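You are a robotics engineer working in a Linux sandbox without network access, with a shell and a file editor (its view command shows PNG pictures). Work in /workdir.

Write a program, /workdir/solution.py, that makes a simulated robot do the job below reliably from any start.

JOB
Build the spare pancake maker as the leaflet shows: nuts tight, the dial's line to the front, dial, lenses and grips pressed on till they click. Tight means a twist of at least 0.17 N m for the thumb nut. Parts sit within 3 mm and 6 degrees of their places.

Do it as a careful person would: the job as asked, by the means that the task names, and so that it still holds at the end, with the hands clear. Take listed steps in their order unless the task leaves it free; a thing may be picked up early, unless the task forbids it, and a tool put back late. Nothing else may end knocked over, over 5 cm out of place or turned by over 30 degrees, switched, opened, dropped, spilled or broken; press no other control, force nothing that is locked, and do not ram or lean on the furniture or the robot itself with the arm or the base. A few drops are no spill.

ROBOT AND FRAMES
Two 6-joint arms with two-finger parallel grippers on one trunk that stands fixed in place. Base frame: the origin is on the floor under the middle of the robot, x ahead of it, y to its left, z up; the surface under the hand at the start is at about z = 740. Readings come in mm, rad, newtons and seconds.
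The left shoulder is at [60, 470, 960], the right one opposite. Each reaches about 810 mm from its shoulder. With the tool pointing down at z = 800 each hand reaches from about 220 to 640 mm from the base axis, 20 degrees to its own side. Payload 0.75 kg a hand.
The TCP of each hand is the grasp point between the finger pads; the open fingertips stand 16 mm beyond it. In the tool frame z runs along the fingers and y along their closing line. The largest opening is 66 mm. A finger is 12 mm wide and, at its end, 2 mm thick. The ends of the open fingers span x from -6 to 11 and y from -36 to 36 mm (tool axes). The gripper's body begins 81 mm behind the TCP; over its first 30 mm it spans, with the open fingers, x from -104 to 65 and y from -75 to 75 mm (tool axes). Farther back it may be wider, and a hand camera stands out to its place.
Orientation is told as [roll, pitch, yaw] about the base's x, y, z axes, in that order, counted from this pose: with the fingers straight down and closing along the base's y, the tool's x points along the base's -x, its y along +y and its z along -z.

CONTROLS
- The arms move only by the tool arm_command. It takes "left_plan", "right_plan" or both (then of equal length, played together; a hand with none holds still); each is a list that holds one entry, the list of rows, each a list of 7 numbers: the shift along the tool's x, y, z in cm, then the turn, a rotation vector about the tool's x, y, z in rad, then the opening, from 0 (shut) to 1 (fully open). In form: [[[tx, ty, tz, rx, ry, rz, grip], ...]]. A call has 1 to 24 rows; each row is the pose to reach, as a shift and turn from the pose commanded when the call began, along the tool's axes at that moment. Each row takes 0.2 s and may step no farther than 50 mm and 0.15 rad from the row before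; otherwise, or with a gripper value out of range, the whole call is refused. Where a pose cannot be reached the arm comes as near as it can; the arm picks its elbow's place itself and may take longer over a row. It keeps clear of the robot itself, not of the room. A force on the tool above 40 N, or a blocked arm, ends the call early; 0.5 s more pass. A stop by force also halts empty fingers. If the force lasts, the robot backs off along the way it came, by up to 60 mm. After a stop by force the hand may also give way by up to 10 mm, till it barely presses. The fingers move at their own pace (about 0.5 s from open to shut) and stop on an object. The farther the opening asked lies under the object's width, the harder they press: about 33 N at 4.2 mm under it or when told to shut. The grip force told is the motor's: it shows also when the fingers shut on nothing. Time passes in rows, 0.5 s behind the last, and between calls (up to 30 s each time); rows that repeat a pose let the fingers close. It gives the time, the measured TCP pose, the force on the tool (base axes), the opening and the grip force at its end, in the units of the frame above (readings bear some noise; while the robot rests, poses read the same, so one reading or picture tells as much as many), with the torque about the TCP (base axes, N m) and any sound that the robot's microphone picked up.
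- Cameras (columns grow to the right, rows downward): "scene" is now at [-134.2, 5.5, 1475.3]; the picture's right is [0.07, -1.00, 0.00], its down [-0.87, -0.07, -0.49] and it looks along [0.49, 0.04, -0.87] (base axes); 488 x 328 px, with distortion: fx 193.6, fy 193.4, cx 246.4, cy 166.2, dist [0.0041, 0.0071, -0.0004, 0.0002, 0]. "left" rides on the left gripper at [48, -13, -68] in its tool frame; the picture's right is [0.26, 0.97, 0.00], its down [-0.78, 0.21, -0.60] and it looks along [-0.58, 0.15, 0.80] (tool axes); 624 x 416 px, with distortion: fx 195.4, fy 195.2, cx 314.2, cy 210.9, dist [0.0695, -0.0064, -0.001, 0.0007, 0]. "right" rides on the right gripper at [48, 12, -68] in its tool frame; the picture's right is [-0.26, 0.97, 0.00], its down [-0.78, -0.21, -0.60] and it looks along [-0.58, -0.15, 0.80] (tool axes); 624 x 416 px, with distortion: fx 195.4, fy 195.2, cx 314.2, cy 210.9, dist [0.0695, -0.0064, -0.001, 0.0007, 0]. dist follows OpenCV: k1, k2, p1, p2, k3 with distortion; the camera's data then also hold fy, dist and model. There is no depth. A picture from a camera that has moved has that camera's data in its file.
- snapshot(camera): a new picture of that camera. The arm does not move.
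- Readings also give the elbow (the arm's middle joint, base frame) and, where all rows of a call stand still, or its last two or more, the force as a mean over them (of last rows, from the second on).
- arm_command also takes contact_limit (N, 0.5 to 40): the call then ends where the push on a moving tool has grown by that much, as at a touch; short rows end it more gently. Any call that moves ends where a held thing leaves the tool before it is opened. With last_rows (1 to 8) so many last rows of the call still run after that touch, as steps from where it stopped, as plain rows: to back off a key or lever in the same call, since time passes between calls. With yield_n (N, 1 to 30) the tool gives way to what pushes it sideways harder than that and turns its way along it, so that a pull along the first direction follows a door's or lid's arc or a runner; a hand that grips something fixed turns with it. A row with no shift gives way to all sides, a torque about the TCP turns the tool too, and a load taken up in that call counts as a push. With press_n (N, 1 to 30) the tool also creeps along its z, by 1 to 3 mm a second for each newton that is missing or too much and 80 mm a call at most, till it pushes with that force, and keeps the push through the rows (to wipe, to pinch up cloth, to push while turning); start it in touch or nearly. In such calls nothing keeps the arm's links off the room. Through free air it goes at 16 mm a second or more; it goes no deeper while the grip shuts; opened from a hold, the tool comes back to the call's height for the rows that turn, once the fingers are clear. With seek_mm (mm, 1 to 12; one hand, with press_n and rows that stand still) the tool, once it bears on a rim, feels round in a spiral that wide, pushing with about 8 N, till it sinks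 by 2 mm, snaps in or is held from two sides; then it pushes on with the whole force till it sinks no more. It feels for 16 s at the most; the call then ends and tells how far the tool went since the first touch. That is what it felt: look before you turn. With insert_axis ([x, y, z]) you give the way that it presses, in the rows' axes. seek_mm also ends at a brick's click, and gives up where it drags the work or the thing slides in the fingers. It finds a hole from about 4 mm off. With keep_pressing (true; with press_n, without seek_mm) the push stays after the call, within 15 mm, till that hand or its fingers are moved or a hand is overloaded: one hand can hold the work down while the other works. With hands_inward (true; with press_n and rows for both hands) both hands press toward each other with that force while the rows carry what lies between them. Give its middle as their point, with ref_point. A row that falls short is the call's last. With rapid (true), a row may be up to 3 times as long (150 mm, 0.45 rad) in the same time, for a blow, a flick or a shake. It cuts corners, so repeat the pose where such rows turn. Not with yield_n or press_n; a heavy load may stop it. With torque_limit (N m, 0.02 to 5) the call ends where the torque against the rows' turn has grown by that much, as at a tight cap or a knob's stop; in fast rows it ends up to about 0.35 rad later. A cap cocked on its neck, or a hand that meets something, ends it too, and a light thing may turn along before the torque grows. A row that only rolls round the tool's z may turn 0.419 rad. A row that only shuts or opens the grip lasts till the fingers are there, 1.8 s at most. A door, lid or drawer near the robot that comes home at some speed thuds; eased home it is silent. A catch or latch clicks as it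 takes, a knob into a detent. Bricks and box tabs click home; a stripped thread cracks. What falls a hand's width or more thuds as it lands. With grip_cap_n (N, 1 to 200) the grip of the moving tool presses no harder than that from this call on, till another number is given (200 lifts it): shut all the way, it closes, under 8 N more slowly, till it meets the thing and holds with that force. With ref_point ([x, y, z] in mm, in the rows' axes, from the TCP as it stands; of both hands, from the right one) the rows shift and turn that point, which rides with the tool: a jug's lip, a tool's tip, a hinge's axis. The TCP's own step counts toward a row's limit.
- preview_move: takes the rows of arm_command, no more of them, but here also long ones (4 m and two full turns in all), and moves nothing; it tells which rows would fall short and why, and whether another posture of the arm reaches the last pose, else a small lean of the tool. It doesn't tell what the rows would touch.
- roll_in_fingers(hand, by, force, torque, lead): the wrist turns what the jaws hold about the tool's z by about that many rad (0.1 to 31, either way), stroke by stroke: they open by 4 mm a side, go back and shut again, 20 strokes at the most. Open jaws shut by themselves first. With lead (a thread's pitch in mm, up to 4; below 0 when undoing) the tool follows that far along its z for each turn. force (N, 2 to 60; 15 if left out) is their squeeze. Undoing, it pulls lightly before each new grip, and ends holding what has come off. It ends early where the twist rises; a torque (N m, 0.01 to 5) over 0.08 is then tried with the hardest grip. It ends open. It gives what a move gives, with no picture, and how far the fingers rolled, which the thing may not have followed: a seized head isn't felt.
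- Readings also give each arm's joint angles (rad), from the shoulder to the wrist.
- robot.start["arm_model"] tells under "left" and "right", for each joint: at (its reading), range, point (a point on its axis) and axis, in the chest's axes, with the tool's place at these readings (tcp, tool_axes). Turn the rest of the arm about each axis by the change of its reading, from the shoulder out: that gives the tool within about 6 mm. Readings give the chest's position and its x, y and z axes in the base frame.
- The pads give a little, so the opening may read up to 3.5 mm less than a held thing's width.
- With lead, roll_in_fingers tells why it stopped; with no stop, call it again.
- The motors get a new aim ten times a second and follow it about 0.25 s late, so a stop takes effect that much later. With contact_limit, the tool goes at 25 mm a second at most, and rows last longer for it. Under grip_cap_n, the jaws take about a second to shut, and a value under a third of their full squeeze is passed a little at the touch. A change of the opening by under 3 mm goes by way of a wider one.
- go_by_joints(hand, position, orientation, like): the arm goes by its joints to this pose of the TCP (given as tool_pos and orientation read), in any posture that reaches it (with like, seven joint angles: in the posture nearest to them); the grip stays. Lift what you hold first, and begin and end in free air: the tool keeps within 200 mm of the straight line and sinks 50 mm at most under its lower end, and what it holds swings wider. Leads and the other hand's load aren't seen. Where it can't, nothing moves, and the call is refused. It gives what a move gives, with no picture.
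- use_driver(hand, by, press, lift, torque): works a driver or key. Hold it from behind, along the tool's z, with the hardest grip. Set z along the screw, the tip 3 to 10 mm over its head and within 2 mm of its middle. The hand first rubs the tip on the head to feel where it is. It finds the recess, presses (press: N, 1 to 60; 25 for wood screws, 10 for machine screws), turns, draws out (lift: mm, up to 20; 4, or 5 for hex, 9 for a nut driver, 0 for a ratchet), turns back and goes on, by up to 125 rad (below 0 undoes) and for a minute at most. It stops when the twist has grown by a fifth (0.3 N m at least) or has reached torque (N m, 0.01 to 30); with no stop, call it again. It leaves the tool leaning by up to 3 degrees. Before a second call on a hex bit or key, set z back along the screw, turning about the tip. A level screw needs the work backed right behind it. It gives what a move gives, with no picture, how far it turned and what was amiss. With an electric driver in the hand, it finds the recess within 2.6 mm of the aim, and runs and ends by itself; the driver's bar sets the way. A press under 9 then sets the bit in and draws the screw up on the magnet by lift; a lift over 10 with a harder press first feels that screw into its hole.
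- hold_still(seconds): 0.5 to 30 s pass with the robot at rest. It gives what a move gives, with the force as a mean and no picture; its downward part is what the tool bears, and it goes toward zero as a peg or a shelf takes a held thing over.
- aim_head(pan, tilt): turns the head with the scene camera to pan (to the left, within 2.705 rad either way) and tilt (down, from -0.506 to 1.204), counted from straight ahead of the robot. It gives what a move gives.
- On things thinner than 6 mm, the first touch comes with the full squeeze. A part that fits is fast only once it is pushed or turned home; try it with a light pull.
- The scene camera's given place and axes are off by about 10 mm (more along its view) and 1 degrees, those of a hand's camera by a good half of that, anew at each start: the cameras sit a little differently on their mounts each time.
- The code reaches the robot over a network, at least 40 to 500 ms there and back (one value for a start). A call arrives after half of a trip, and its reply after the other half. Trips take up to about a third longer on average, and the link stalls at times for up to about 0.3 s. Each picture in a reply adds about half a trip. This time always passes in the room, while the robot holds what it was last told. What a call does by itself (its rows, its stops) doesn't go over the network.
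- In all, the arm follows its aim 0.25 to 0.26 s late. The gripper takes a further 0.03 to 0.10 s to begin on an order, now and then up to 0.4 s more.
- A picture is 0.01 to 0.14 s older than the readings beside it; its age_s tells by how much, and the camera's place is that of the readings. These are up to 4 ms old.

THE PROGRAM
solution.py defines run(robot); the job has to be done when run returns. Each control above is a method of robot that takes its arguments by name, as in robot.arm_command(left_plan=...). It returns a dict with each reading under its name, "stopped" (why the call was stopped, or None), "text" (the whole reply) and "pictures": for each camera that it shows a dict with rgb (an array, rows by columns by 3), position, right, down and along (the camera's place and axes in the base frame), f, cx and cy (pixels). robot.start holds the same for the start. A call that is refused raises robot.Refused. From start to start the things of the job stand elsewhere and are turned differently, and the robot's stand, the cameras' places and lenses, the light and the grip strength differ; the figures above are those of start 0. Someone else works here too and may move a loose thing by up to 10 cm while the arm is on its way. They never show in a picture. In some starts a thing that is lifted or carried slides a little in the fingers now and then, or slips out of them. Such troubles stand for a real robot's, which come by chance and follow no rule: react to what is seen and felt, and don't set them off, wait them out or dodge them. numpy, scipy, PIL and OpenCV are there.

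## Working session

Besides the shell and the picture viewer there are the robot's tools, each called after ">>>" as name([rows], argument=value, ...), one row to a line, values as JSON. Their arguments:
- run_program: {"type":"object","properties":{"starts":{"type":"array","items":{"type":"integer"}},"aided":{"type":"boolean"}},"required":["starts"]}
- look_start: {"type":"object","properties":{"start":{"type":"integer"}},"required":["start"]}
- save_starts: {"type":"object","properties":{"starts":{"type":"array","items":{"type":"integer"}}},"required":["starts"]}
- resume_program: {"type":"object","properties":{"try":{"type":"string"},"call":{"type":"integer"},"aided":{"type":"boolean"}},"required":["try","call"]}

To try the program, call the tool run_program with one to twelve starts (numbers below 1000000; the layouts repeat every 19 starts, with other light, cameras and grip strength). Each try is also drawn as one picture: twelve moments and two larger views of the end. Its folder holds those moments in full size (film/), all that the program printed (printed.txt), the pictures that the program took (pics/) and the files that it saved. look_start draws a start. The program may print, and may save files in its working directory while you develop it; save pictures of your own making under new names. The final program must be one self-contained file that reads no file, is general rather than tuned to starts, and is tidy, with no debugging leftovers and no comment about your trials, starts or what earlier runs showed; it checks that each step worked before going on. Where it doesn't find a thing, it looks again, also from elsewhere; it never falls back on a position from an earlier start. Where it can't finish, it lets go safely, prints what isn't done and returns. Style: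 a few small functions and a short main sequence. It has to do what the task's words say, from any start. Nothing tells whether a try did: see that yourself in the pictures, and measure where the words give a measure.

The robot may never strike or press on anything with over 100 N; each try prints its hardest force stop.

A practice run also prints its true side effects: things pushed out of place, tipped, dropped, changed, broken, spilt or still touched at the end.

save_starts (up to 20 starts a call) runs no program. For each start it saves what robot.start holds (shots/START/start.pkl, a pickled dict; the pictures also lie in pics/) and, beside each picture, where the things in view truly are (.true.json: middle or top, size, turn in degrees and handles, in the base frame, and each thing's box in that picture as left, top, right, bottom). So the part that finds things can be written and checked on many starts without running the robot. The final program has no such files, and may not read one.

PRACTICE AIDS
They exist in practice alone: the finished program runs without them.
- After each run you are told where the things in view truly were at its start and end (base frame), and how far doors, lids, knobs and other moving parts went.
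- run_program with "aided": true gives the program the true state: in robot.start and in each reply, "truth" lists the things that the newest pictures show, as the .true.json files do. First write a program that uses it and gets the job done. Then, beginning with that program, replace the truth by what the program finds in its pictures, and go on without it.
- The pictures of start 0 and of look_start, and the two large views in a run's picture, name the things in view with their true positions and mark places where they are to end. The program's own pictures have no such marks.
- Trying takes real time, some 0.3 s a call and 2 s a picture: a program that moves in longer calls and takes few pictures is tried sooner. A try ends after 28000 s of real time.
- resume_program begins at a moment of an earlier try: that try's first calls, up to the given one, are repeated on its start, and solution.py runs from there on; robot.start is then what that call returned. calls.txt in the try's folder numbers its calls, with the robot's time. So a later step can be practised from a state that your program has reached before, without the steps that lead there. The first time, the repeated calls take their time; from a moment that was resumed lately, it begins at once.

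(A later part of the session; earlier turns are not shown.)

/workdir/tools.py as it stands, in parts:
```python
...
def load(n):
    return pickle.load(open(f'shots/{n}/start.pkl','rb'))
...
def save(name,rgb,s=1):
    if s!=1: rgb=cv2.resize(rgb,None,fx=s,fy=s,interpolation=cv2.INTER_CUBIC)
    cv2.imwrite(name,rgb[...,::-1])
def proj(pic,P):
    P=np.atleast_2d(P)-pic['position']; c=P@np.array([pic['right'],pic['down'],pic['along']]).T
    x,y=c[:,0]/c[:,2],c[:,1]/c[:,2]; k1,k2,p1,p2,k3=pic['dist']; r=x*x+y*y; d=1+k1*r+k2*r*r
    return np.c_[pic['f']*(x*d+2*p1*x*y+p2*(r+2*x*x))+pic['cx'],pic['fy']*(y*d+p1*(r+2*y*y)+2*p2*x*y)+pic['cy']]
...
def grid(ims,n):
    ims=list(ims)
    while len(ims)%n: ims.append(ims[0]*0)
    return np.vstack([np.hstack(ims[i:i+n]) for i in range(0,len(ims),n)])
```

View /workdir/v/a.png

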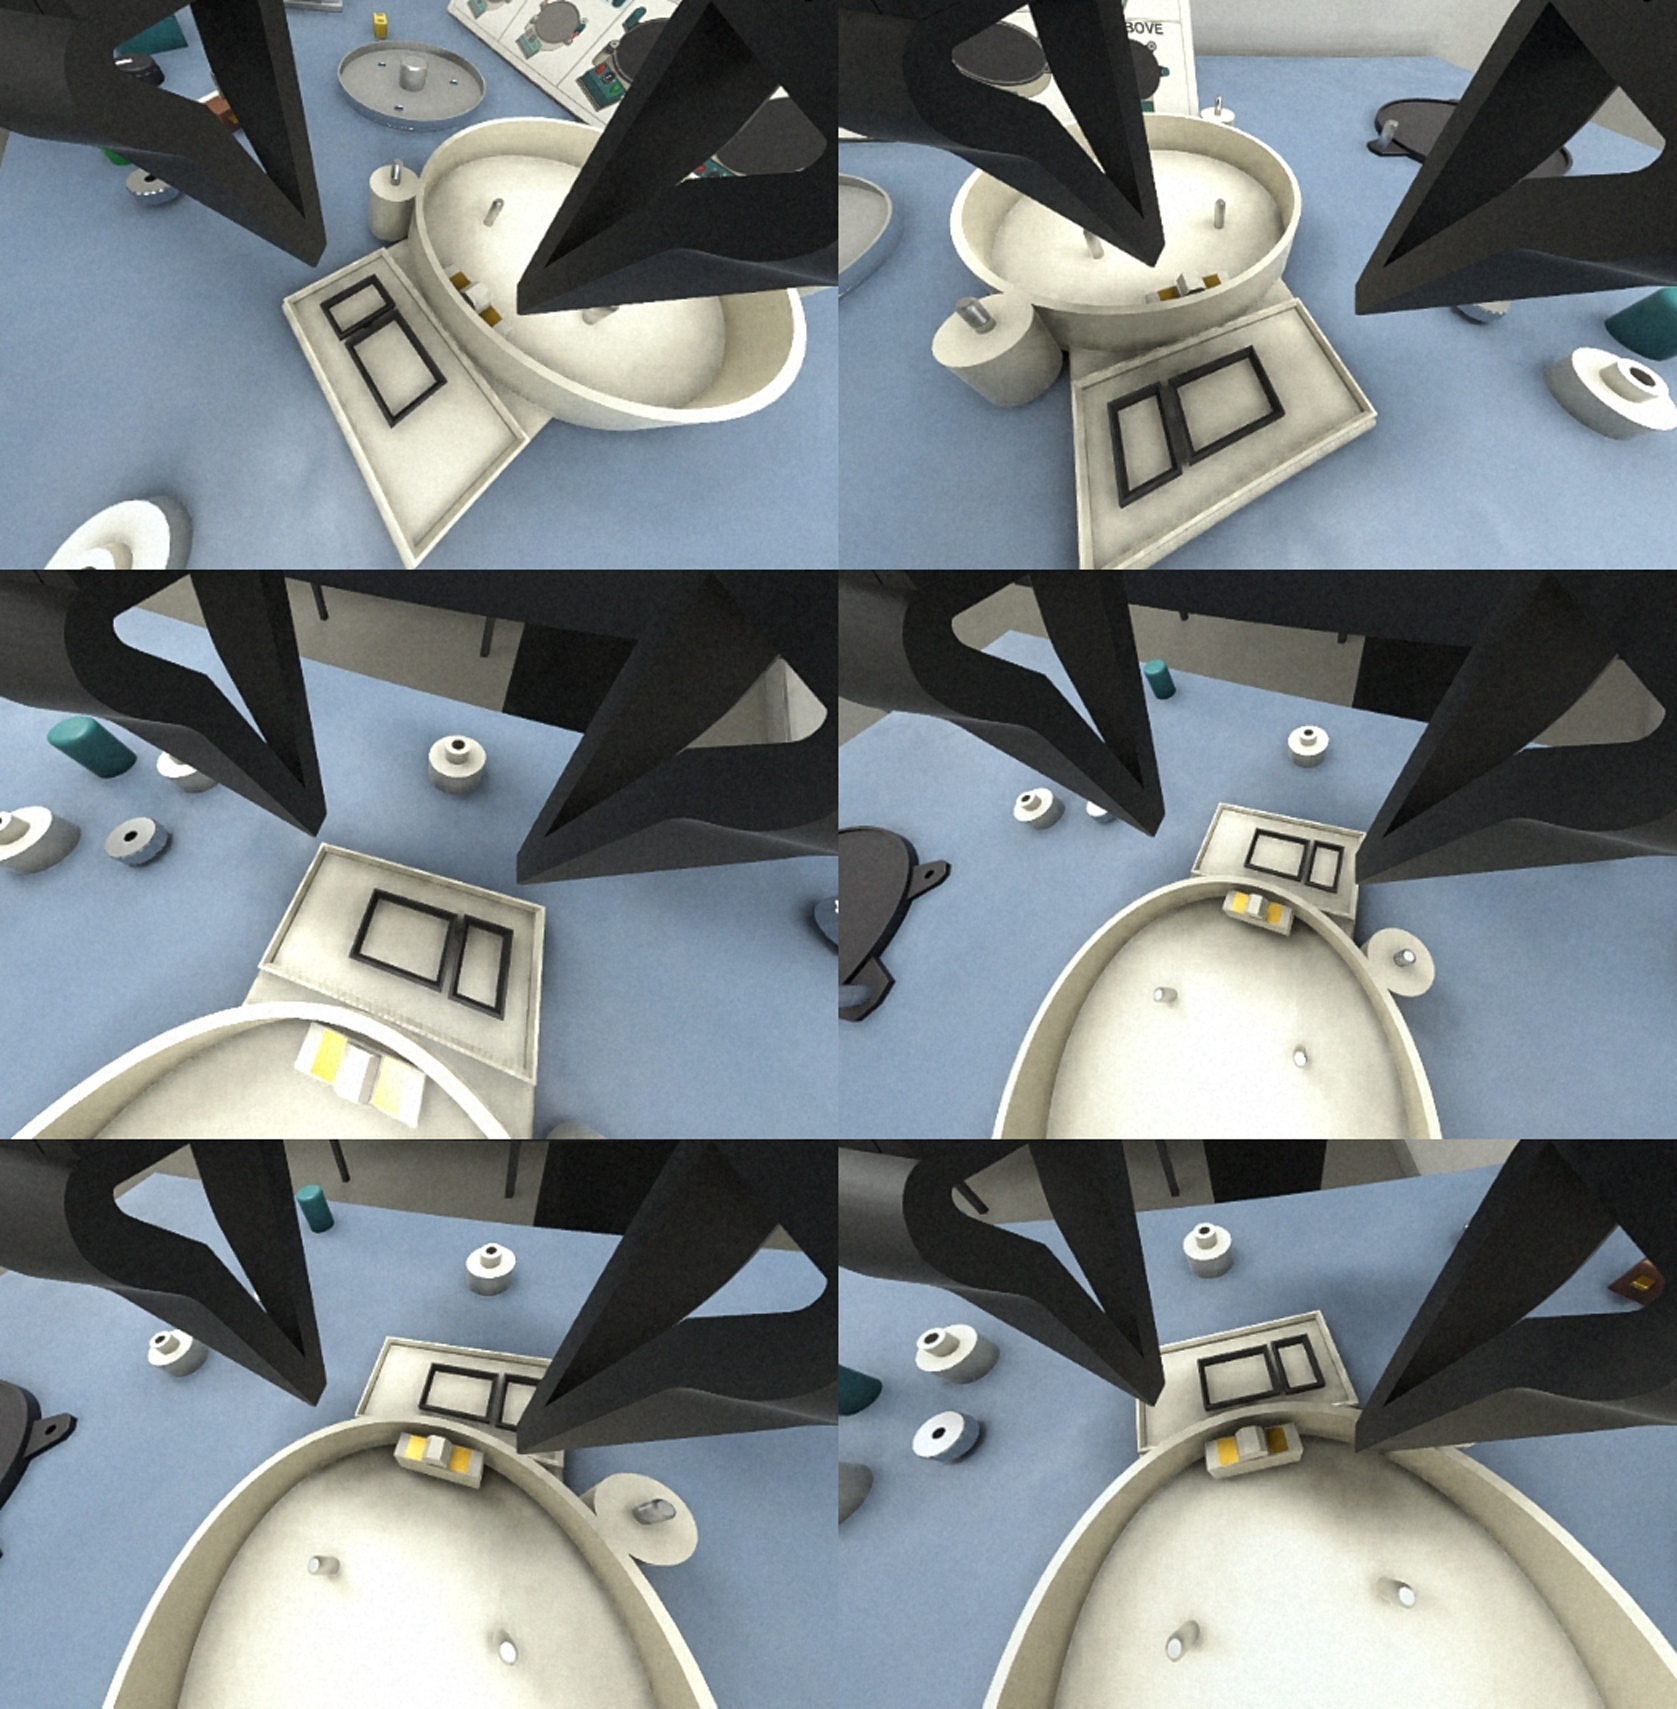

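```bash
cd /workdir
mkdir -p src; cat > src/a_geometry.py <<'E'
"""Builds the spare pancake maker in the leaflet's order.

The joints read some degrees wrong, so every grasp and every fit is steered by the hand's camera: the edges of
simple solid models of the parts are matched to the picture. Lengths are in mm, angles in rad, poses are 4 x 4.
"""
import itertools
import math
from dataclasses import dataclass, field

import cv2
import numpy as np
from scipy.optimize import least_squares
from scipy.spatial.transform import Rotation

TABLE = 740.0
UP = np.array([0.0, 0.0, 1.0])


class Trouble(Exception):
    """A step did not work."""


# ---------------------------------------------------------------- poses

def turn(vector):
    return cv2.Rodrigues(np.asarray(vector, float))[0]


def turn_vector(rotation):
    return Rotation.from_matrix(rotation[:3, :3]).as_rotvec()


def pose(place=(0, 0, 0), rotation=np.eye(3)):
    result = np.eye(4)
    result[:3, :3], result[:3, 3] = rotation, place
    return result


def upright(x, y, z=TABLE, yaw=0.0):
    return pose((x, y, z), turn((0, 0, yaw)))


def inverse(frame):
    return pose(-frame[:3, :3].T @ frame[:3, 3], frame[:3, :3].T)


def carry(frame, points):
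    return np.asarray(points, float) @ frame[:3, :3].T + frame[:3, 3]


def nudged(frame, step):
    """The frame shifted by step[:3] and turned by step[3:], along its own axes."""
    return frame @ pose(step[:3], turn(step[3:]))


def step_between(first, second):
    relative = inverse(first) @ second
    return np.r_[relative[:3, 3], turn_vector(relative)]


def shifted(frame, shift):
    return pose(frame[:3, 3] + shift, frame[:3, :3])


def yaw_of(frame):
    return math.atan2(frame[1, 0], frame[0, 0])


def wrap(angle, period=2 * math.pi):
    return (angle + period / 2) % period - period / 2


def norm(vectors):
    return np.linalg.norm(vectors, axis=-1)


def unit(vectors):
    return vectors / (norm(vectors)[..., None] + 1e-12)


def polar(radius, degrees):
    return radius * math.cos(math.radians(degrees)), radius * math.sin(math.radians(degrees))

E
cat > src/b_solids.py <<'E'

# ---------------------------------------------------------------- solids: their edges, and where rays enter them

def spaced(length):
    count = int(np.clip(round(length / 2.0), 3, 150))
    return (np.arange(count)[:, None] + 0.5) / count


def line(start, end):
    start, end = np.asarray(start, float), np.asarray(end, float)
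    share = spaced(norm(end - start))
    return np.c_[start + share * (end - start), np.tile(unit(end - start), (len(share), 1))]


def circle(centre, radius, z):
    angle = 2 * math.pi * spaced(max(2 * math.pi * radius, 32))
    return np.c_[centre + radius * np.c_[np.cos(angle), np.sin(angle)], 0 * angle + z,
                 -np.sin(angle), np.cos(angle), 0 * angle]


def within_radius(offset, rays, radius):
    """The stretch of each ray that lies within the radius of an axis; offset and rays are square to that axis."""
    a, b = (rays ** 2).sum(-1) + 1e-12, (rays * offset).sum(-1)
    square = b * b - a * ((offset ** 2).sum(-1) - radius ** 2)
    root = np.sqrt(np.maximum(square, 0))
    return np.where(square > 0, (-b - root) / a, np.inf), (-b + root) / a


def within_heights(eye, rays, low, high):
    ends = (np.array([[low], [high]]) - eye[2]) / (rays[:, 2] + 1e-12)
    return ends.min(0), ends.max(0)


class Round:
    """An upright cylinder or tube. One with no height is a painted disc."""

    def __init__(self, colour, radius, low, high, at=(0, 0), bore=0.0):
        self.colour, self.radius, self.low, self.high, self.bore = colour, radius, low, high + 0.02, bore
        self.at = np.array(at, float)

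    def edges(self, eye):
        result = [circle(self.at, radius, self.high) for radius in (self.radius, self.bore) if radius]
        if self.high - self.low > 1:
            result.append(circle(self.at, self.radius, self.low))
            away = eye[:2] - self.at
            spread = math.degrees(math.acos(min(self.radius / norm(away), 1)))
            for side in (-spread, spread):
                foot = self.at + polar(self.radius + 0.02, math.degrees(math.atan2(away[1], away[0])) + side)
                result.append(line((*foot, self.low), (*foot, self.high)))
        return np.vstack(result)

    def enter(self, eye, rays):
        top, bottom = within_heights(eye, rays, self.low, self.high)
        near, far = within_radius(eye[:2] - self.at, rays[:, :2], self.radius)
        depth = np.maximum(top, near)
        if self.bore:
            inside, wall = within_radius(eye[:2] - self.at, rays[:, :2], self.bore)
            depth = np.where((inside < depth) & (depth < wall), wall, depth)
        return np.where((depth < np.minimum(bottom, far)) & (depth > 0), depth, np.inf), depth == top


class Prism:
    """An upright convex prism, its corners counter-clockwise. One with no height is a painted patch."""

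    def __init__(self, colour, corners, low, high):
        self.colour, self.corners, self.low, self.high = colour, np.array(corners, float), low, high + 0.02

    def edges(self, eye):
        result = []
        for a, b in zip(self.corners, np.roll(self.corners, -1, 0)):
            result.append(line((*a, self.high), (*b, self.high)))
            if self.high - self.low > 1:
                result += [line((*a, self.low), (*b, self.low)), line((*a, self.low), (*a, self.high))]
        return np.vstack(result)

    def enter(self, eye, rays):
        top, bottom = within_heights(eye, rays, self.low, self.high)
        outward = (np.roll(self.corners, -1, 0) - self.corners)[:, ::-1] * (1, -1)
        rate = rays[:, :2] @ outward.T + 1e-12
        crossing = ((self.corners - eye[:2]) * outward).sum(1) / rate
        depth = np.maximum(top, np.where(rate < 0, crossing, -np.inf).max(1))
        leave = np.minimum(bottom, np.where(rate > 0, crossing, np.inf).min(1))
        return np.where((depth < leave) & (depth > 0), depth, np.inf), depth == top


class Rod:
    """A bent round rod along a level path."""

    def __init__(self, colour, radius, path, z):
        self.colour, self.radius, self.path = colour, radius, np.array([(*point, z) for point in path], float)

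    def edges(self, eye):
        axis = np.vstack([line(a, b) for a, b in zip(self.path, self.path[1:])])
        side = unit(np.cross(axis[:, 3:], eye - axis[:, :3])) * (self.radius + 0.05)
        return np.vstack([np.c_[axis[:, :3] + sign * side, axis[:, 3:]] for sign in (-1, 1)])

    def enter(self, eye, rays):
        along, length = unit(np.diff(self.path, axis=0)), norm(np.diff(self.path, axis=0))
        offset = eye - self.path[:-1]
        start, rate = (offset * along).sum(1), rays @ along.T
        depth = within_radius(offset - start[:, None] * along, rays[:, None] - rate[..., None] * along, self.radius)[0]
        reach = start + rate * np.minimum(depth, 1e6)
        depth = np.where((reach > -0.5) & (reach < length + 0.5) & (depth > 0), depth, np.inf).min(1)
        return depth, np.ones(len(rays), bool)


def box(colour, width, depth, low, high, at=(0, 0)):
    return Prism(colour, np.array([(-1, -1), (1, -1), (1, 1), (-1, 1)]) * (width / 2, depth / 2) + at, low, high)


def frame_of_bars(colour, width, depth, wall, low, high, at):
    """Four bars round an opening of that width and depth."""
    x, y = at
    return ([box(colour, width + 2 * wall, wall, low, high, (x, y + s * (depth + wall) / 2)) for s in (-1, 1)]
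            + [box(colour, wall, depth, low, high, (x + s * (width + wall) / 2, y)) for s in (-1, 1)])


def first_hit(bodies, eye, rays):
    """How far along each ray the first of the (solids, pose) bodies lies, its colour there, and which body it is."""
    depth, colour = np.full(len(rays), np.inf), np.tile(np.array(BLUE, float), (len(rays), 1))
    which = np.full(len(rays), -1)
    for index, (solids, frame) in enumerate(bodies):
        local_eye, local_rays = carry(inverse(frame), eye), rays @ frame[:3, :3]
        for solid in solids:
            entry, on_top = solid.enter(local_eye, local_rays)
            nearer = entry <= depth - 1e-9
            nearer &= np.isfinite(entry)
            depth[nearer], which[nearer] = entry[nearer], index
            colour[nearer] = np.where(on_top[nearer], 1.0, 0.65)[:, None] * solid.colour
    return depth, colour, which

E
cat > src/d_vision.py <<'E'

# ---------------------------------------------------------------- matching models to a picture

class View:
    """A picture with its lens. Points and poses are given in the camera's frame."""

    def __init__(self, picture, hidden=None):
        self.rgb = cv2.GaussianBlur(picture["rgb"].astype(np.float32), (0, 0), 0.6)
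        self.focal = np.array([picture["f"], picture["fy"]])
        self.centre = np.array([picture["cx"], picture["cy"]])
        self.distortion = np.array(picture["dist"], float)
        self.told = pose(picture["position"], np.array([picture[k] for k in ("right", "down", "along")]).T)
        self.told[:3, :3] = turn(turn_vector(self.told))
        self.hidden = np.zeros(self.rgb.shape[:2], bool) if hidden is None else hidden

    def project(self, points):
        flat = np.clip(points[..., :2] / np.maximum(points[..., 2:], 1.0), -2.2, 2.2)
        x, y = flat[..., 0], flat[..., 1]
        k1, k2, p1, p2, k3 = self.distortion
        r = x * x + y * y
        gain = 1 + r * (k1 + r * (k2 + r * k3))
        bent = np.stack([x * gain + 2 * p1 * x * y + p2 * (r + 2 * x * x),
                         y * gain + p1 * (r + 2 * y * y) + 2 * p2 * x * y], -1)
        return bent * self.focal + self.centre

    def rays(self, pixels):
        wanted = np.asarray(pixels, float)
        rays = np.concatenate([(wanted - self.centre) / self.focal, np.ones_like(wanted[..., :1])], -1)
        for _ in range(12):
            rays[..., :2] += 0.8 * (wanted - self.project(rays)) / self.focal
        return rays

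    def shows(self, points, margin=3):
        pixels = np.rint(self.project(points)).astype(int)
        limit = np.array(self.hidden.shape[::-1]) - 1
        inside = ((pixels >= margin) & (pixels <= limit - margin)).all(-1) & (points[..., 2] > 15)
        pixels = np.clip(pixels, 0, limit)
        return inside & ~self.hidden[pixels[..., 1], pixels[..., 0]]

    def colours(self, pixels, image=None):
        return cv2.remap(self.rgb if image is None else image, pixels.astype(np.float32), None, cv2.INTER_LINEAR,
                         borderMode=cv2.BORDER_REPLICATE)


class Outline:
    """The visible edges of a body, each with the step in colour that is expected across it."""

    def __init__(self, view, solids, frame, others=()):
        edges = np.vstack([solid.edges(inverse(frame)[:3, 3]) for solid in solids])
        index = np.flatnonzero(view.shows(carry(frame, edges[:, :3])))
        points, tangents = carry(frame, edges[index, :3]), edges[index, 3:] @ frame[:3, :3].T
        across = np.cross(points, tangents)
        aside = unit(across) * norm(points)[:, None] * 0.003
        bodies = [(solids, frame), *others]
        depth, colour, _ = first_hit(bodies, np.zeros(3), np.vstack([points, points + aside, points - aside]))
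        depth, (_, ahead, behind) = np.split(depth, 3)[0], np.split(colour, 3)
        step = ahead - behind
        shiny = np.isnan(step).any(1)
        keep = (depth > 1 - 0.5 / norm(points)) & (norm(across) > 0.3 * norm(points))
        keep &= np.where(shiny, np.nansum(ahead - behind, 1) + np.isfinite(ahead + 0 * ahead).sum(1)
                         + np.isfinite(behind).sum(1) > 0, norm(np.nan_to_num(step)) > 12)
        self.view, self.index, self.points, self.shiny = view, index[keep], edges[index[keep], :3], shiny[keep]
        self.step = unit(np.nan_to_num(step[keep]))
        pixels = view.project(points[keep])
        self.tangent = unit(view.project(points[keep] + 0.1 * tangents[keep]) - pixels)
        self.normal = self.tangent[:, ::-1] * (-1, 1)
        self.normal *= np.sign(((view.project((points + aside)[keep]) - pixels) * self.normal).sum(1))[:, None]

    def pixels(self, frame):
        return self.view.project(carry(frame, self.points))

    def motion(self, frame):
        """How the edge pixels move with the six small steps of the body: edges x 2 x 6."""
        sizes = np.array([0.01] * 3 + [1e-4] * 3)
        moved = np.stack([self.pixels(nudged(frame, step)) for step in np.diag(sizes)], -1)
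        return (moved - self.pixels(frame)[..., None]) / sizes

    def response(self, change):
        """How well changes in colour (edges x places x 3) agree with the expected steps."""
        along = (change * self.step[:, None]).sum(-1)
        return np.where(self.shiny[:, None], 0.8 * norm(change), along)

    def match(self, frame, reach):
        """For each edge point: how far along its normal the picture's edge lies, and how clear it is (0 to 1)."""
        offsets = np.arange(-reach - 1.5, reach + 1.6, 0.5)
        spots = self.pixels(frame)[:, None] + offsets[:, None] * self.normal[:, None]
        profile = sum(self.view.colours(spots + k * self.tangent[:, None]) for k in (-1, 0, 1)) / 3
        strength, offsets = self.response(profile[:, 2:] - profile[:, :-2]), offsets[1:-1]
        before, middle, after = strength[:, :-2], strength[:, 1:-1], strength[:, 2:]
        peaks = np.where((middle >= before) & (middle > after) & (middle > 0), middle, 0)
        best = (np.sqrt(peaks) * np.exp(-0.5 * (offsets[1:-1] / reach) ** 2)).argmax(1)
        a, b, c, peak = (values[np.arange(len(best)), best] for values in (before, middle, after, peaks))
        fine = np.clip(0.5 * (a - c) / np.minimum(a - 2 * b + c, -1e-6), -1, 1)
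        return offsets[1:-1][best] + 0.5 * fine, np.clip((peak - 3) / 12, 0, 1)

    def likely_steps(self, frame, spread, count):
        """The best few of many poses drawn from the covariance, as steps from the frame."""
        steps = np.random.default_rng(0).multivariate_normal(np.zeros(6), 1.5 * spread, 3000)
        steps[0] = 0
        some = np.unique(np.linspace(0, len(self.points) - 1, 160).astype(int))
        shifts = self.motion(frame)[some] @ steps.T
        blur = np.clip(shifts.std(2).mean() / 6, 0.8, 2.5)
        soft = cv2.GaussianBlur(self.view.rgb, (0, 0), blur)
        spots, normal = self.pixels(frame)[some, None] + shifts.transpose(0, 2, 1), self.normal[some, None] * blur
        change = self.view.colours(spots + normal, soft) - self.view.colours(spots - normal, soft)
        strength = np.where(self.shiny[some, None], 0.8 * norm(change), (change * self.step[some, None]).sum(-1))
        order, chosen = np.argsort(-np.tanh(strength / 50).sum(0)), []
        for k in order[:200]:
            if len(chosen) < count and all(np.abs(shifts[..., k] - shifts[..., j]).mean() > blur for j in chosen):
                chosen.append(k)
        return steps[chosen]


@dataclass
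class Fit:
    frame: np.ndarray
    information: np.ndarray
    quality: float
    edges: int


def refine(view, solids, start, expected, spread, others):
    """Pulls the model's edges onto the picture's, held near the expected pose by the covariance."""
    frame, stiffness, information, quality = start, np.linalg.inv(spread), np.zeros((6, 6)), 0.0
    for number, reach in enumerate((4, 3, 2.5, 2, 1.5, 1.5)):
        if number in (0, 3):
            outline = Outline(view, solids, frame, others)
        if len(outline.points) < 10:
            return Fit(frame, np.zeros((6, 6)), 0.0, 0)
        offset, clear = outline.match(frame, reach)
        slope = (outline.motion(frame) * outline.normal[..., None]).sum(1)
        step, drift = np.zeros(6), step_between(expected, frame)
        for _ in range(4):
            weight = clear / (1 + ((offset - slope @ step) / (0.35 * reach)) ** 2) ** 2
            weight *= 4 / (1 + len(weight) / 100)
            information = (slope.T * weight) @ slope
            step = np.linalg.solve(information + stiffness, slope.T @ (weight * offset) - stiffness @ drift)
        frame = nudged(frame, step)
        quality = np.mean(np.sqrt(clear) * np.exp(-((offset - slope @ step) / 0.9) ** 2))
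    return Fit(frame, information, quality, len(outline.points))


def fit(view, solids, expected, spread, others=(), tries=3):
    """Finds a body in the picture, given its expected pose and the covariance of that pose."""
    outline = Outline(view, solids, expected, others)
    if len(outline.points) < 10:
        return Fit(expected, np.zeros((6, 6)), 0.0, 0)
    starts = [nudged(expected, step) for step in outline.likely_steps(expected, spread, tries)]
    return max((refine(view, solids, start, expected, spread, others) for start in starts), key=lambda f: f.quality)

E
cat > dev.py <<'E'
import pickle, json, glob, os, sys
exec(''.join(open(f).read() for f in sorted(glob.glob('/workdir/src/[a-y]_*.py'))))
from tools import load, truth, save, grid
np.set_printoptions(suppress=True,linewidth=200,precision=2)
def overlay(view,rgb,items,s=3,box=None,flip=True):
    im=cv2.resize(rgb,None,fx=s,fy=s,interpolation=cv2.INTER_CUBIC)
    allp=[]
    for k,(solids,frame) in enumerate(items):
        o=Outline(view,solids,frame,[it for j,it in enumerate(items) if j!=k])
        if len(o.points)==0: continue
        px=o.pixels(frame); off,cl=o.match(frame,1.5); allp.append(px)
        for p,d,c in zip(px,off,cl):
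            cv2.circle(im,tuple(np.rint(((p+0.5)*s-0.5)*16).astype(int)),14,(0,255,0) if c>0.2 and abs(d)<0.6 else (255,0,255),-1,cv2.LINE_AA,4)
    if box is not None:
        c=np.vstack(allp); c=(c.min(0)+c.max(0))/2 if len(box)==2 else np.array(box[2:])
        im=cv2.getRectSubPix(im,(int(box[0]*s),int(box[1]*s)),(float(round(c[0]*s)),float(round(c[1]*s))))
    return im[::-1,::-1] if flip else im
E
cat > src/c_parts.py <<'E'
BLUE, CREAM, BLACK, DARK = (110, 135, 165), (220, 216, 195), (35, 35, 35), (70, 66, 66)
YELLOW, BROWN, TEAL, RED, GREEN = (190, 155, 25), (110, 70, 55), (50, 120, 120), (190, 35, 25), (35, 135, 55)
METAL = (np.nan,) * 3
E
cat > fing.py <<'E'
from dev import *
# median picture of open fingers per start, to see the spread of mounts
ims=[]
for n in (0,1,2,3):
    s=load(n)
    print({k:np.round(v,4) for k,v in s['pictures']['left'].items() if k in('f','fy','cx','cy','dist')})
    for h in('left','right'):
        v=View(s['pictures'][h]); T=pose(s[h+'_tool_pos'],Rotation.from_euler('xyz',s[h+'_orientation']).as_matrix()@np.diag([-1,1,-1]))
        m=inverse(T)@v.told; print(h,m[:3,3],np.degrees(turn_vector(m)))
E
python3 fing.py
```

```text
{'f': np.float64(195.4), 'cx': np.float64(314.2), 'cy': np.float64(210.9), 'fy': np.float64(195.2), 'dist': array([ 0.07, -0.01, -0.  ,  0.  ,  0.  ])}
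left [ 48.31 -11.79 -68.77] [-31.2 -24.   72.5]
right [ 47.42  14.19 -67.28] [-25.77 -33.37 100.89]
{'f': np.float64(195.4), 'cx': np.float64(314.2), 'cy': np.float64(210.9), 'fy': np.float64(195.2), 'dist': array([ 0.07, -0.01, -0.  ,  0.  ,  0.  ])}
left [ 47.52 -11.27 -68.52] [-31.14 -24.    72.52]
right [ 45.99  13.44 -67.26] [-25.56 -33.4  100.88]
{'f': np.float64(195.4), 'cx': np.float64(314.2), 'cy': np.float64(210.9), 'fy': np.float64(195.2), 'dist': array([ 0.07, -0.01, -0.  ,  0.  ,  0.  ])}
left [ 47.52 -11.64 -68.36] [-31.12 -23.89  72.45]
right [ 47.09  13.4  -67.65] [-25.62 -33.31 100.83]
{'f': np.float64(195.4), 'cx': np.float64(314.2), 'cy': np.float64(210.9), 'fy': np.float64(195.2), 'dist': array([ 0.07, -0.01, -0.  ,  0.  ,  0.  ])}
left [ 48.21 -13.43 -68.69] [-31.09 -23.89  72.61]
right [ 48.78  12.59 -67.45] [-25.61 -33.33 100.91]
```

```bash
cd /workdir; cat >> dev.py <<'E'
def readpose(r,h): return pose(r[h+'_tool_pos'],Rotation.from_euler('xyz',r[h+'_orientation']).as_matrix()@np.diag([-1,1,-1]))
E
cat > fing.py <<'E'
from dev import *
L=pickle.load(open('runs/007_start0/log.pkl','rb'))
M=np.array([np.r_[(m:=inverse(readpose(e['read'],'left'))@View(e['pic']).told)[:3,3],np.degrees(turn_vector(m))] for e in L]); print(M.mean(0),M.std(0))
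ims=[]
for h in('left','right'):
    acc=0
    for n in range(19):
        s=load(n); p=s['pictures'][h]
        if h=='left': print(n,p['f'],p['cx'],p['cy'],p['dist'][0],s['pictures']['scene']['f'],s['pictures']['scene']['position'])
        acc=acc+np.clip(p['rgb'].max(2).astype(float),50,90)
    ims.append(((acc/19-50)*6).astype(np.uint8))
cv2.imwrite('v/a.png',np.hstack(ims))
E
python3 fing.py
```

```text
[ 47.77 -12.71 -68.79 -31.15 -24.    72.56] [0.66 0.91 0.38 0.06 0.07 0.04]
0 195.4 314.2 210.9 0.0695 193.6 [-134.2    5.5 1475.3]
1 195.4 314.2 210.9 0.0695 253.2 [-125.3    9.6 1485. ]
2 195.4 314.2 210.9 0.0695 224.0 [-122.8    5.9 1487.6]
3 195.4 314.2 210.9 0.0695 186.7 [-132.8   16.5 1478.2]
4 195.4 314.2 210.9 0.0695 217.7 [-133.5   -4.8 1476. ]
5 195.4 314.2 210.9 0.0695 221.5 [-131.5    7.9 1478.2]
6 195.4 314.2 210.9 0.0695 226.2 [-121.4  -10.2 1490. ]
7 195.4 314.2 210.9 0.0695 236.2 [-123.2   -1.2 1486.9]
8 195.4 314.2 210.9 0.0695 202.5 [-121.2   17.7 1491.8]
9 195.4 314.2 210.9 0.0695 226.8 [-130.9  -11.7 1479.3]
10 195.4 314.2 210.9 0.0695 198.8 [-115.1   -0.2 1498.3]
11 195.4 314.2 210.9 0.0695 188.0 [-121.3   18.  1491.7]
12 195.4 314.2 210.9 0.0695 200.9 [-121.7    0.8 1488.8]
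13 195.4 314.2 210.9 0.0695 230.3 [-131.9   10.7 1478.1]
14 195.4 314.2 210.9 0.0695 191.9 [-112.     6.2 1504. ]
15 195.4 314.2 210.9 0.0695 198.3 [-130.4    4.3 1479. ]
16 195.4 314.2 210.9 0.0695 236.9 [-120.7   10.4 1490.9]
17 195.4 314.2 210.9 0.0695 193.1 [-131.    -9.  1478.7]
18 195.4 314.2 210.9 0.0695 240.6 [-117.7  -12.5 1495.5]
```

View /workdir/v/a.png

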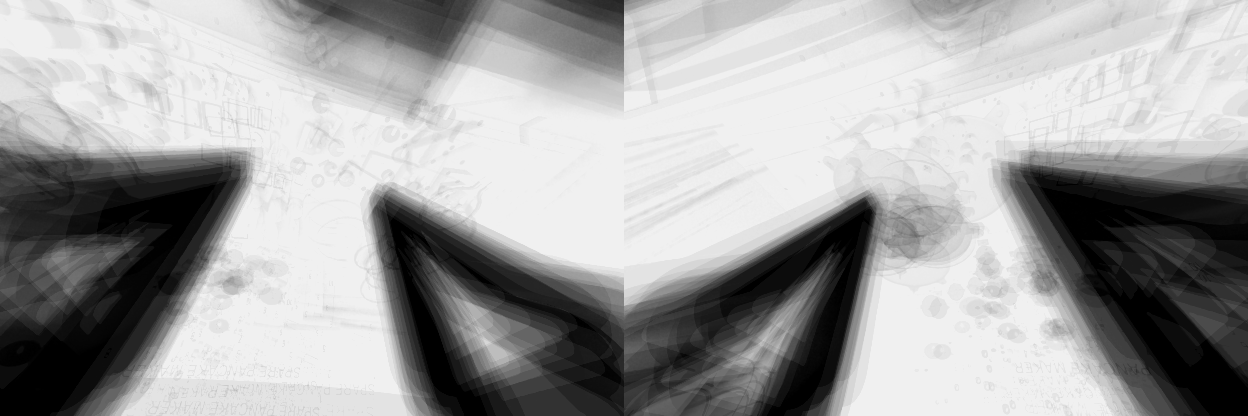

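```bash
cd /workdir; cat >> dev.py <<'E'
def darkmask(L,h):
    m=np.percentile(np.array([e['pic']['rgb'].max(2) for e in L if e['h']==h]),85,axis=0)<95
    return cv2.dilate(cv2.morphologyEx(m.astype(np.uint8),cv2.MORPH_OPEN,np.ones((3,3))),np.ones((7,7)))>0
def rect(view,frame,z,x0,x1,y0,y1,s,gridstep=10):
    X,Y=np.meshgrid(np.arange(x0,x1,1/s),np.arange(y1,y0,-1/s))
    im=view.colours(view.project(carry(frame,np.stack([X,Y,0*X+z],-1)))).astype(np.uint8).copy()
    for x in range(int(np.ceil(x0/gridstep))*gridstep,int(x1),gridstep):
        for y in range(int(np.ceil(y0/gridstep))*gridstep,int(y1),gridstep):
            cv2.circle(im,(int(round((x-x0)*s)),int(round((y1-y)*s))),2 if x%50==0 and y%50==0 else 1,(255,0,0) if x*y else (0,160,0),-1)
    return im
E
cat > t1.py <<'E'
from dev import *
L=pickle.load(open('runs/007_start0/log.pkl','rb'))
H=upright(508,-20,740,np.radians(-80))@upright(0,35,0)
ims=[]
for i,z in((39,46),(38,46),(31,8),(29,8)):
    v=View(L[i]['pic']); ims.append(rect(v,inverse(v.told)@H,z,-120,120,-190,110,2))
save('v/a.png',grid(ims,4))
E
python3 t1.py
```

```text
(no output)
```

View /workdir/v/a.png

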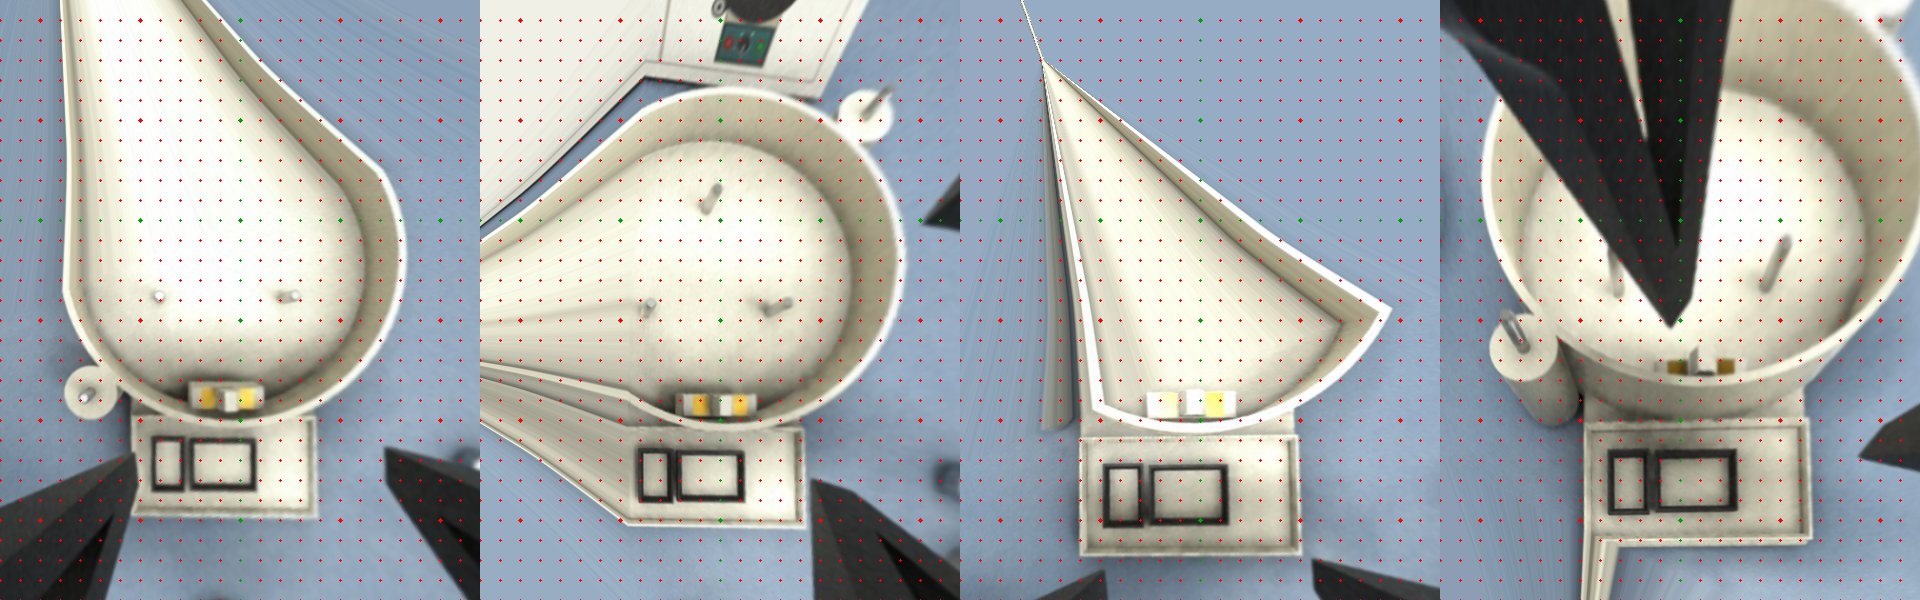

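```bash
cd /workdir; cat >> dev.py <<'E'
_sp=spaced
def bundle(make,par,free,views,frames,iters=6,reach=2.0,fixpose=False,priors=None,verbose=True,psig=5.0):
    """adjust model params + per-view poses"""
    global spaced
    par=dict(par); frames=list(frames)
    for it in range(iters):
        rows=[];rhs=[];ws=[]
        nP=len(free); n=nP+6*len(views)
        A=np.zeros((n,n)); b=np.zeros(n); res=[]
        for k,(v,F) in enumerate(zip(views,frames)):
            rec=[]
            def sp1(l): s=_sp(l); rec.append(s); return s
            spaced=sp1; o=Outline(v,make(par),F); spaced=_sp
            if len(o.points)<10: continue
            r=reach*(1-0.5*it/max(iters-1,1)); off,cl=o.match(F,round(r*2)/2)
            J=np.zeros((len(off),n)); J[:,nP+6*k:nP+6*k+6]=(o.motion(F)*o.normal[...,None]).sum(1)
            px=o.pixels(F)
            for j,name in enumerate(free):
                p2=dict(par); p2[name]+=0.01; itr=iter(rec); spaced=lambda l:next(itr)
                E=np.vstack([s.edges(inverse(F)[:3,3]) for s in make(p2)]); spaced=_sp
                J[:,j]=((v.project(carry(F,E[o.index,:3]))-px)*o.normal).sum(1)/0.01
            w=cl/(1+(off/(0.45*r))**2)**2
            A+=(J.T*w)@J; b+=J.T@(w*off); res.append(np.mean(np.sqrt(cl)*np.exp(-(off/0.9)**2)))
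            if priors is not None:
                S=np.linalg.inv(priors[k][1]); sl=slice(nP+6*k,nP+6*k+6); A[sl,sl]+=S; b[sl]-=S@step_between(priors[k][0],F)
        A+=np.diag([1/psig**2]*nP+([1e8]*6 if fixpose else [1e-2]*3+[100]*3)*len(views))
        d=np.linalg.solve(A,b)
        for j,name in enumerate(free): par[name]+=d[j]
        frames=[nudged(F,d[nP+6*k:nP+6*k+6]) for k,F in enumerate(frames)]
    if verbose:
        sd=np.sqrt(np.diag(np.linalg.inv(A)))
        print(' '.join(f'{nm}={par[nm]:.2f}({sd[j]:.2f})' for j,nm in enumerate(free))); print('q',np.array(res))
    return par,frames
def cam_spread(F,mm,rad):
    """covariance of body step due to camera pose uncertainty"""
    I=inverse(F); R,t=I[:3,:3],I[:3,3]
    K=np.array([[0,-t[2],t[1]],[t[2],0,-t[0]],[-t[1],t[0],0]])
    Ad=np.block([[R,K@R],[np.zeros((3,3)),R]])
    return Ad@np.diag([mm**2]*3+[rad**2]*3)@Ad.T
E
cat > t2.py <<'E'
from dev import *
L=pickle.load(open('runs/007_start0/log.pkl','rb'))
hid=darkmask(L,'left')
H=upright(508,-20,740,np.radians(-80))@upright(0,35,0)
def make(p,full=True):
    S=[Round(CREAM,p['R'],0,p['H'],bore=p['Ri'])]
    S+=frame_of_bars(CREAM,p['cw'],p['cd'],p['cwall'],p['pz'],p['cz'],(0,p['py']))
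    y0=p['py']-p['cd']/2-p['cwall']-p['lip']
    S+=[box(CREAM,p['bw'],-80-y0,0,p['pz'],(0,(y0-80)/2))]
    S+=frame_of_bars(BLACK,p['tw'],p['td'],p['fwall'],p['pz'],p['fz'],(p['tx'],p['ty']))
    S+=frame_of_bars(BLACK,p['uw'],p['ud'],p['fwall'],p['pz'],p['fz'],(p['ux'],p['uy']))
    if full:
        S+=[Round(CREAM,p['Ri'],0,p['floor'])]
        for s in(-1,1): S+=[Round(CREAM,p['br'],0,p['bz'],(s*p['bx'],s*p['by'])),Round(METAL,p['sr'],p['bz'],p['sz'],(s*p['bx'],s*p['by']))]
        for x,y in((-p['p1x'],p['p1y']),(p['p1x'],p['p1y']),(0,p['p3y'])): S+=[Round(METAL,p['pr'],p['floor'],p['pinz'],(x,y))]
    return S
par=dict(R=90,Ri=86.5,H=40,cw=107,cd=55,cwall=2.5,pz=8,cz=12,py=-134,lip=0.5,bw=112,tw=35,td=26,fwall=2.5,fz=12,tx=0,ty=-134,uw=15,ud=27,ux=-30,uy=-134,
 floor=6,br=14,bz=40,bx=81,by=66,sr=3,sz=58,p1x=36,p1y=-21,p3y=42,pr=3,pinz=26)
if __name__=='__main__':
    idx=list(range(28,42)); V=[View(L[i]['pic'],hid) for i in idx]; Fs=[]
    for v in V:
        F=inverse(v.told)@H; f=fit(v,make(par,False),F,cam_spread(F,5,0.04),tries=8); Fs.append(f.frame)
        print(round(f.quality,2),step_between(v.told,H@inverse(f.frame))*[1,1,1,57,57,57])
    par,Fs=bundle(lambda p:make(p,False),par,'Ri H cw cd cwall cz py tw td fwall fz tx ty uw ud ux uy'.split(),V,Fs,iters=10,reach=4)
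    pickle.dump((par,Fs),open('hb.pkl','wb'))
    save('v/a.png',grid([overlay(V[k],L[idx[k]]['pic']['rgb'],[(make(par),Fs[k])],2,(470,330,312,170)) for k in(1,3,10,11)],2))
E
time python3 t2.py
```

```text
0.32 [ 6.46 -2.71 -2.92  0.58 -0.29 -0.28]
0.35 [ 2.9  -1.58 -4.18  0.18  0.37  1.43]
0.4 [-3.43 -7.38  1.48 -2.09  1.65  2.26]
0.4 [ 5.66  3.62 -5.03  0.72 -0.05  0.98]
0.39 [ 4.87 -4.4  -8.39 -0.53 -0.54 -1.41]
0.35 [  1.28   4.74 -11.12   1.57   0.77   1.26]
0.85 [ 2.36 -2.95  0.69 -0.77  1.48  2.1 ]
0.42 [ 4.74 -6.58  0.89 -2.34 -0.19 -0.27]
0.42 [4.73 0.81 1.   0.87 1.5  0.39]
0.68 [ 4.35 -3.1   6.07 -0.77  1.66  1.94]
0.4 [ 3.3  -0.78 -4.49  1.42  0.25  0.02]
0.44 [ 2.38 -3.72  5.4  -0.05  0.56 -0.72]
0.39 [ 3.31  1.31  1.97 -0.02  0.05  0.52]
0.35 [ 3.9  -2.2   4.6  -1.39  1.31  0.61]
Ri=86.05(0.05) H=40.73(0.26) cw=104.95(0.20) cd=54.17(0.13) cwall=2.63(0.05) cz=14.10(0.09) py=-132.38(0.13) tw=34.74(0.10) td=25.60(0.09) fwall=2.19(0.04) fz=14.02(0.14) tx=0.34(0.06) ty=-131.97(0.13) uw=15.31(0.10) ud=27.29(0.12) ux=-30.00(0.09) uy=-132.05(0.13)
q [0.39 0.35 0.39 0.51 0.43 0.35 0.96 0.42 0.43 0.79 0.47 0.49 0.51 0.43]
real	0m15.794s
user	0m25.737s
sys	0m0.223s
```

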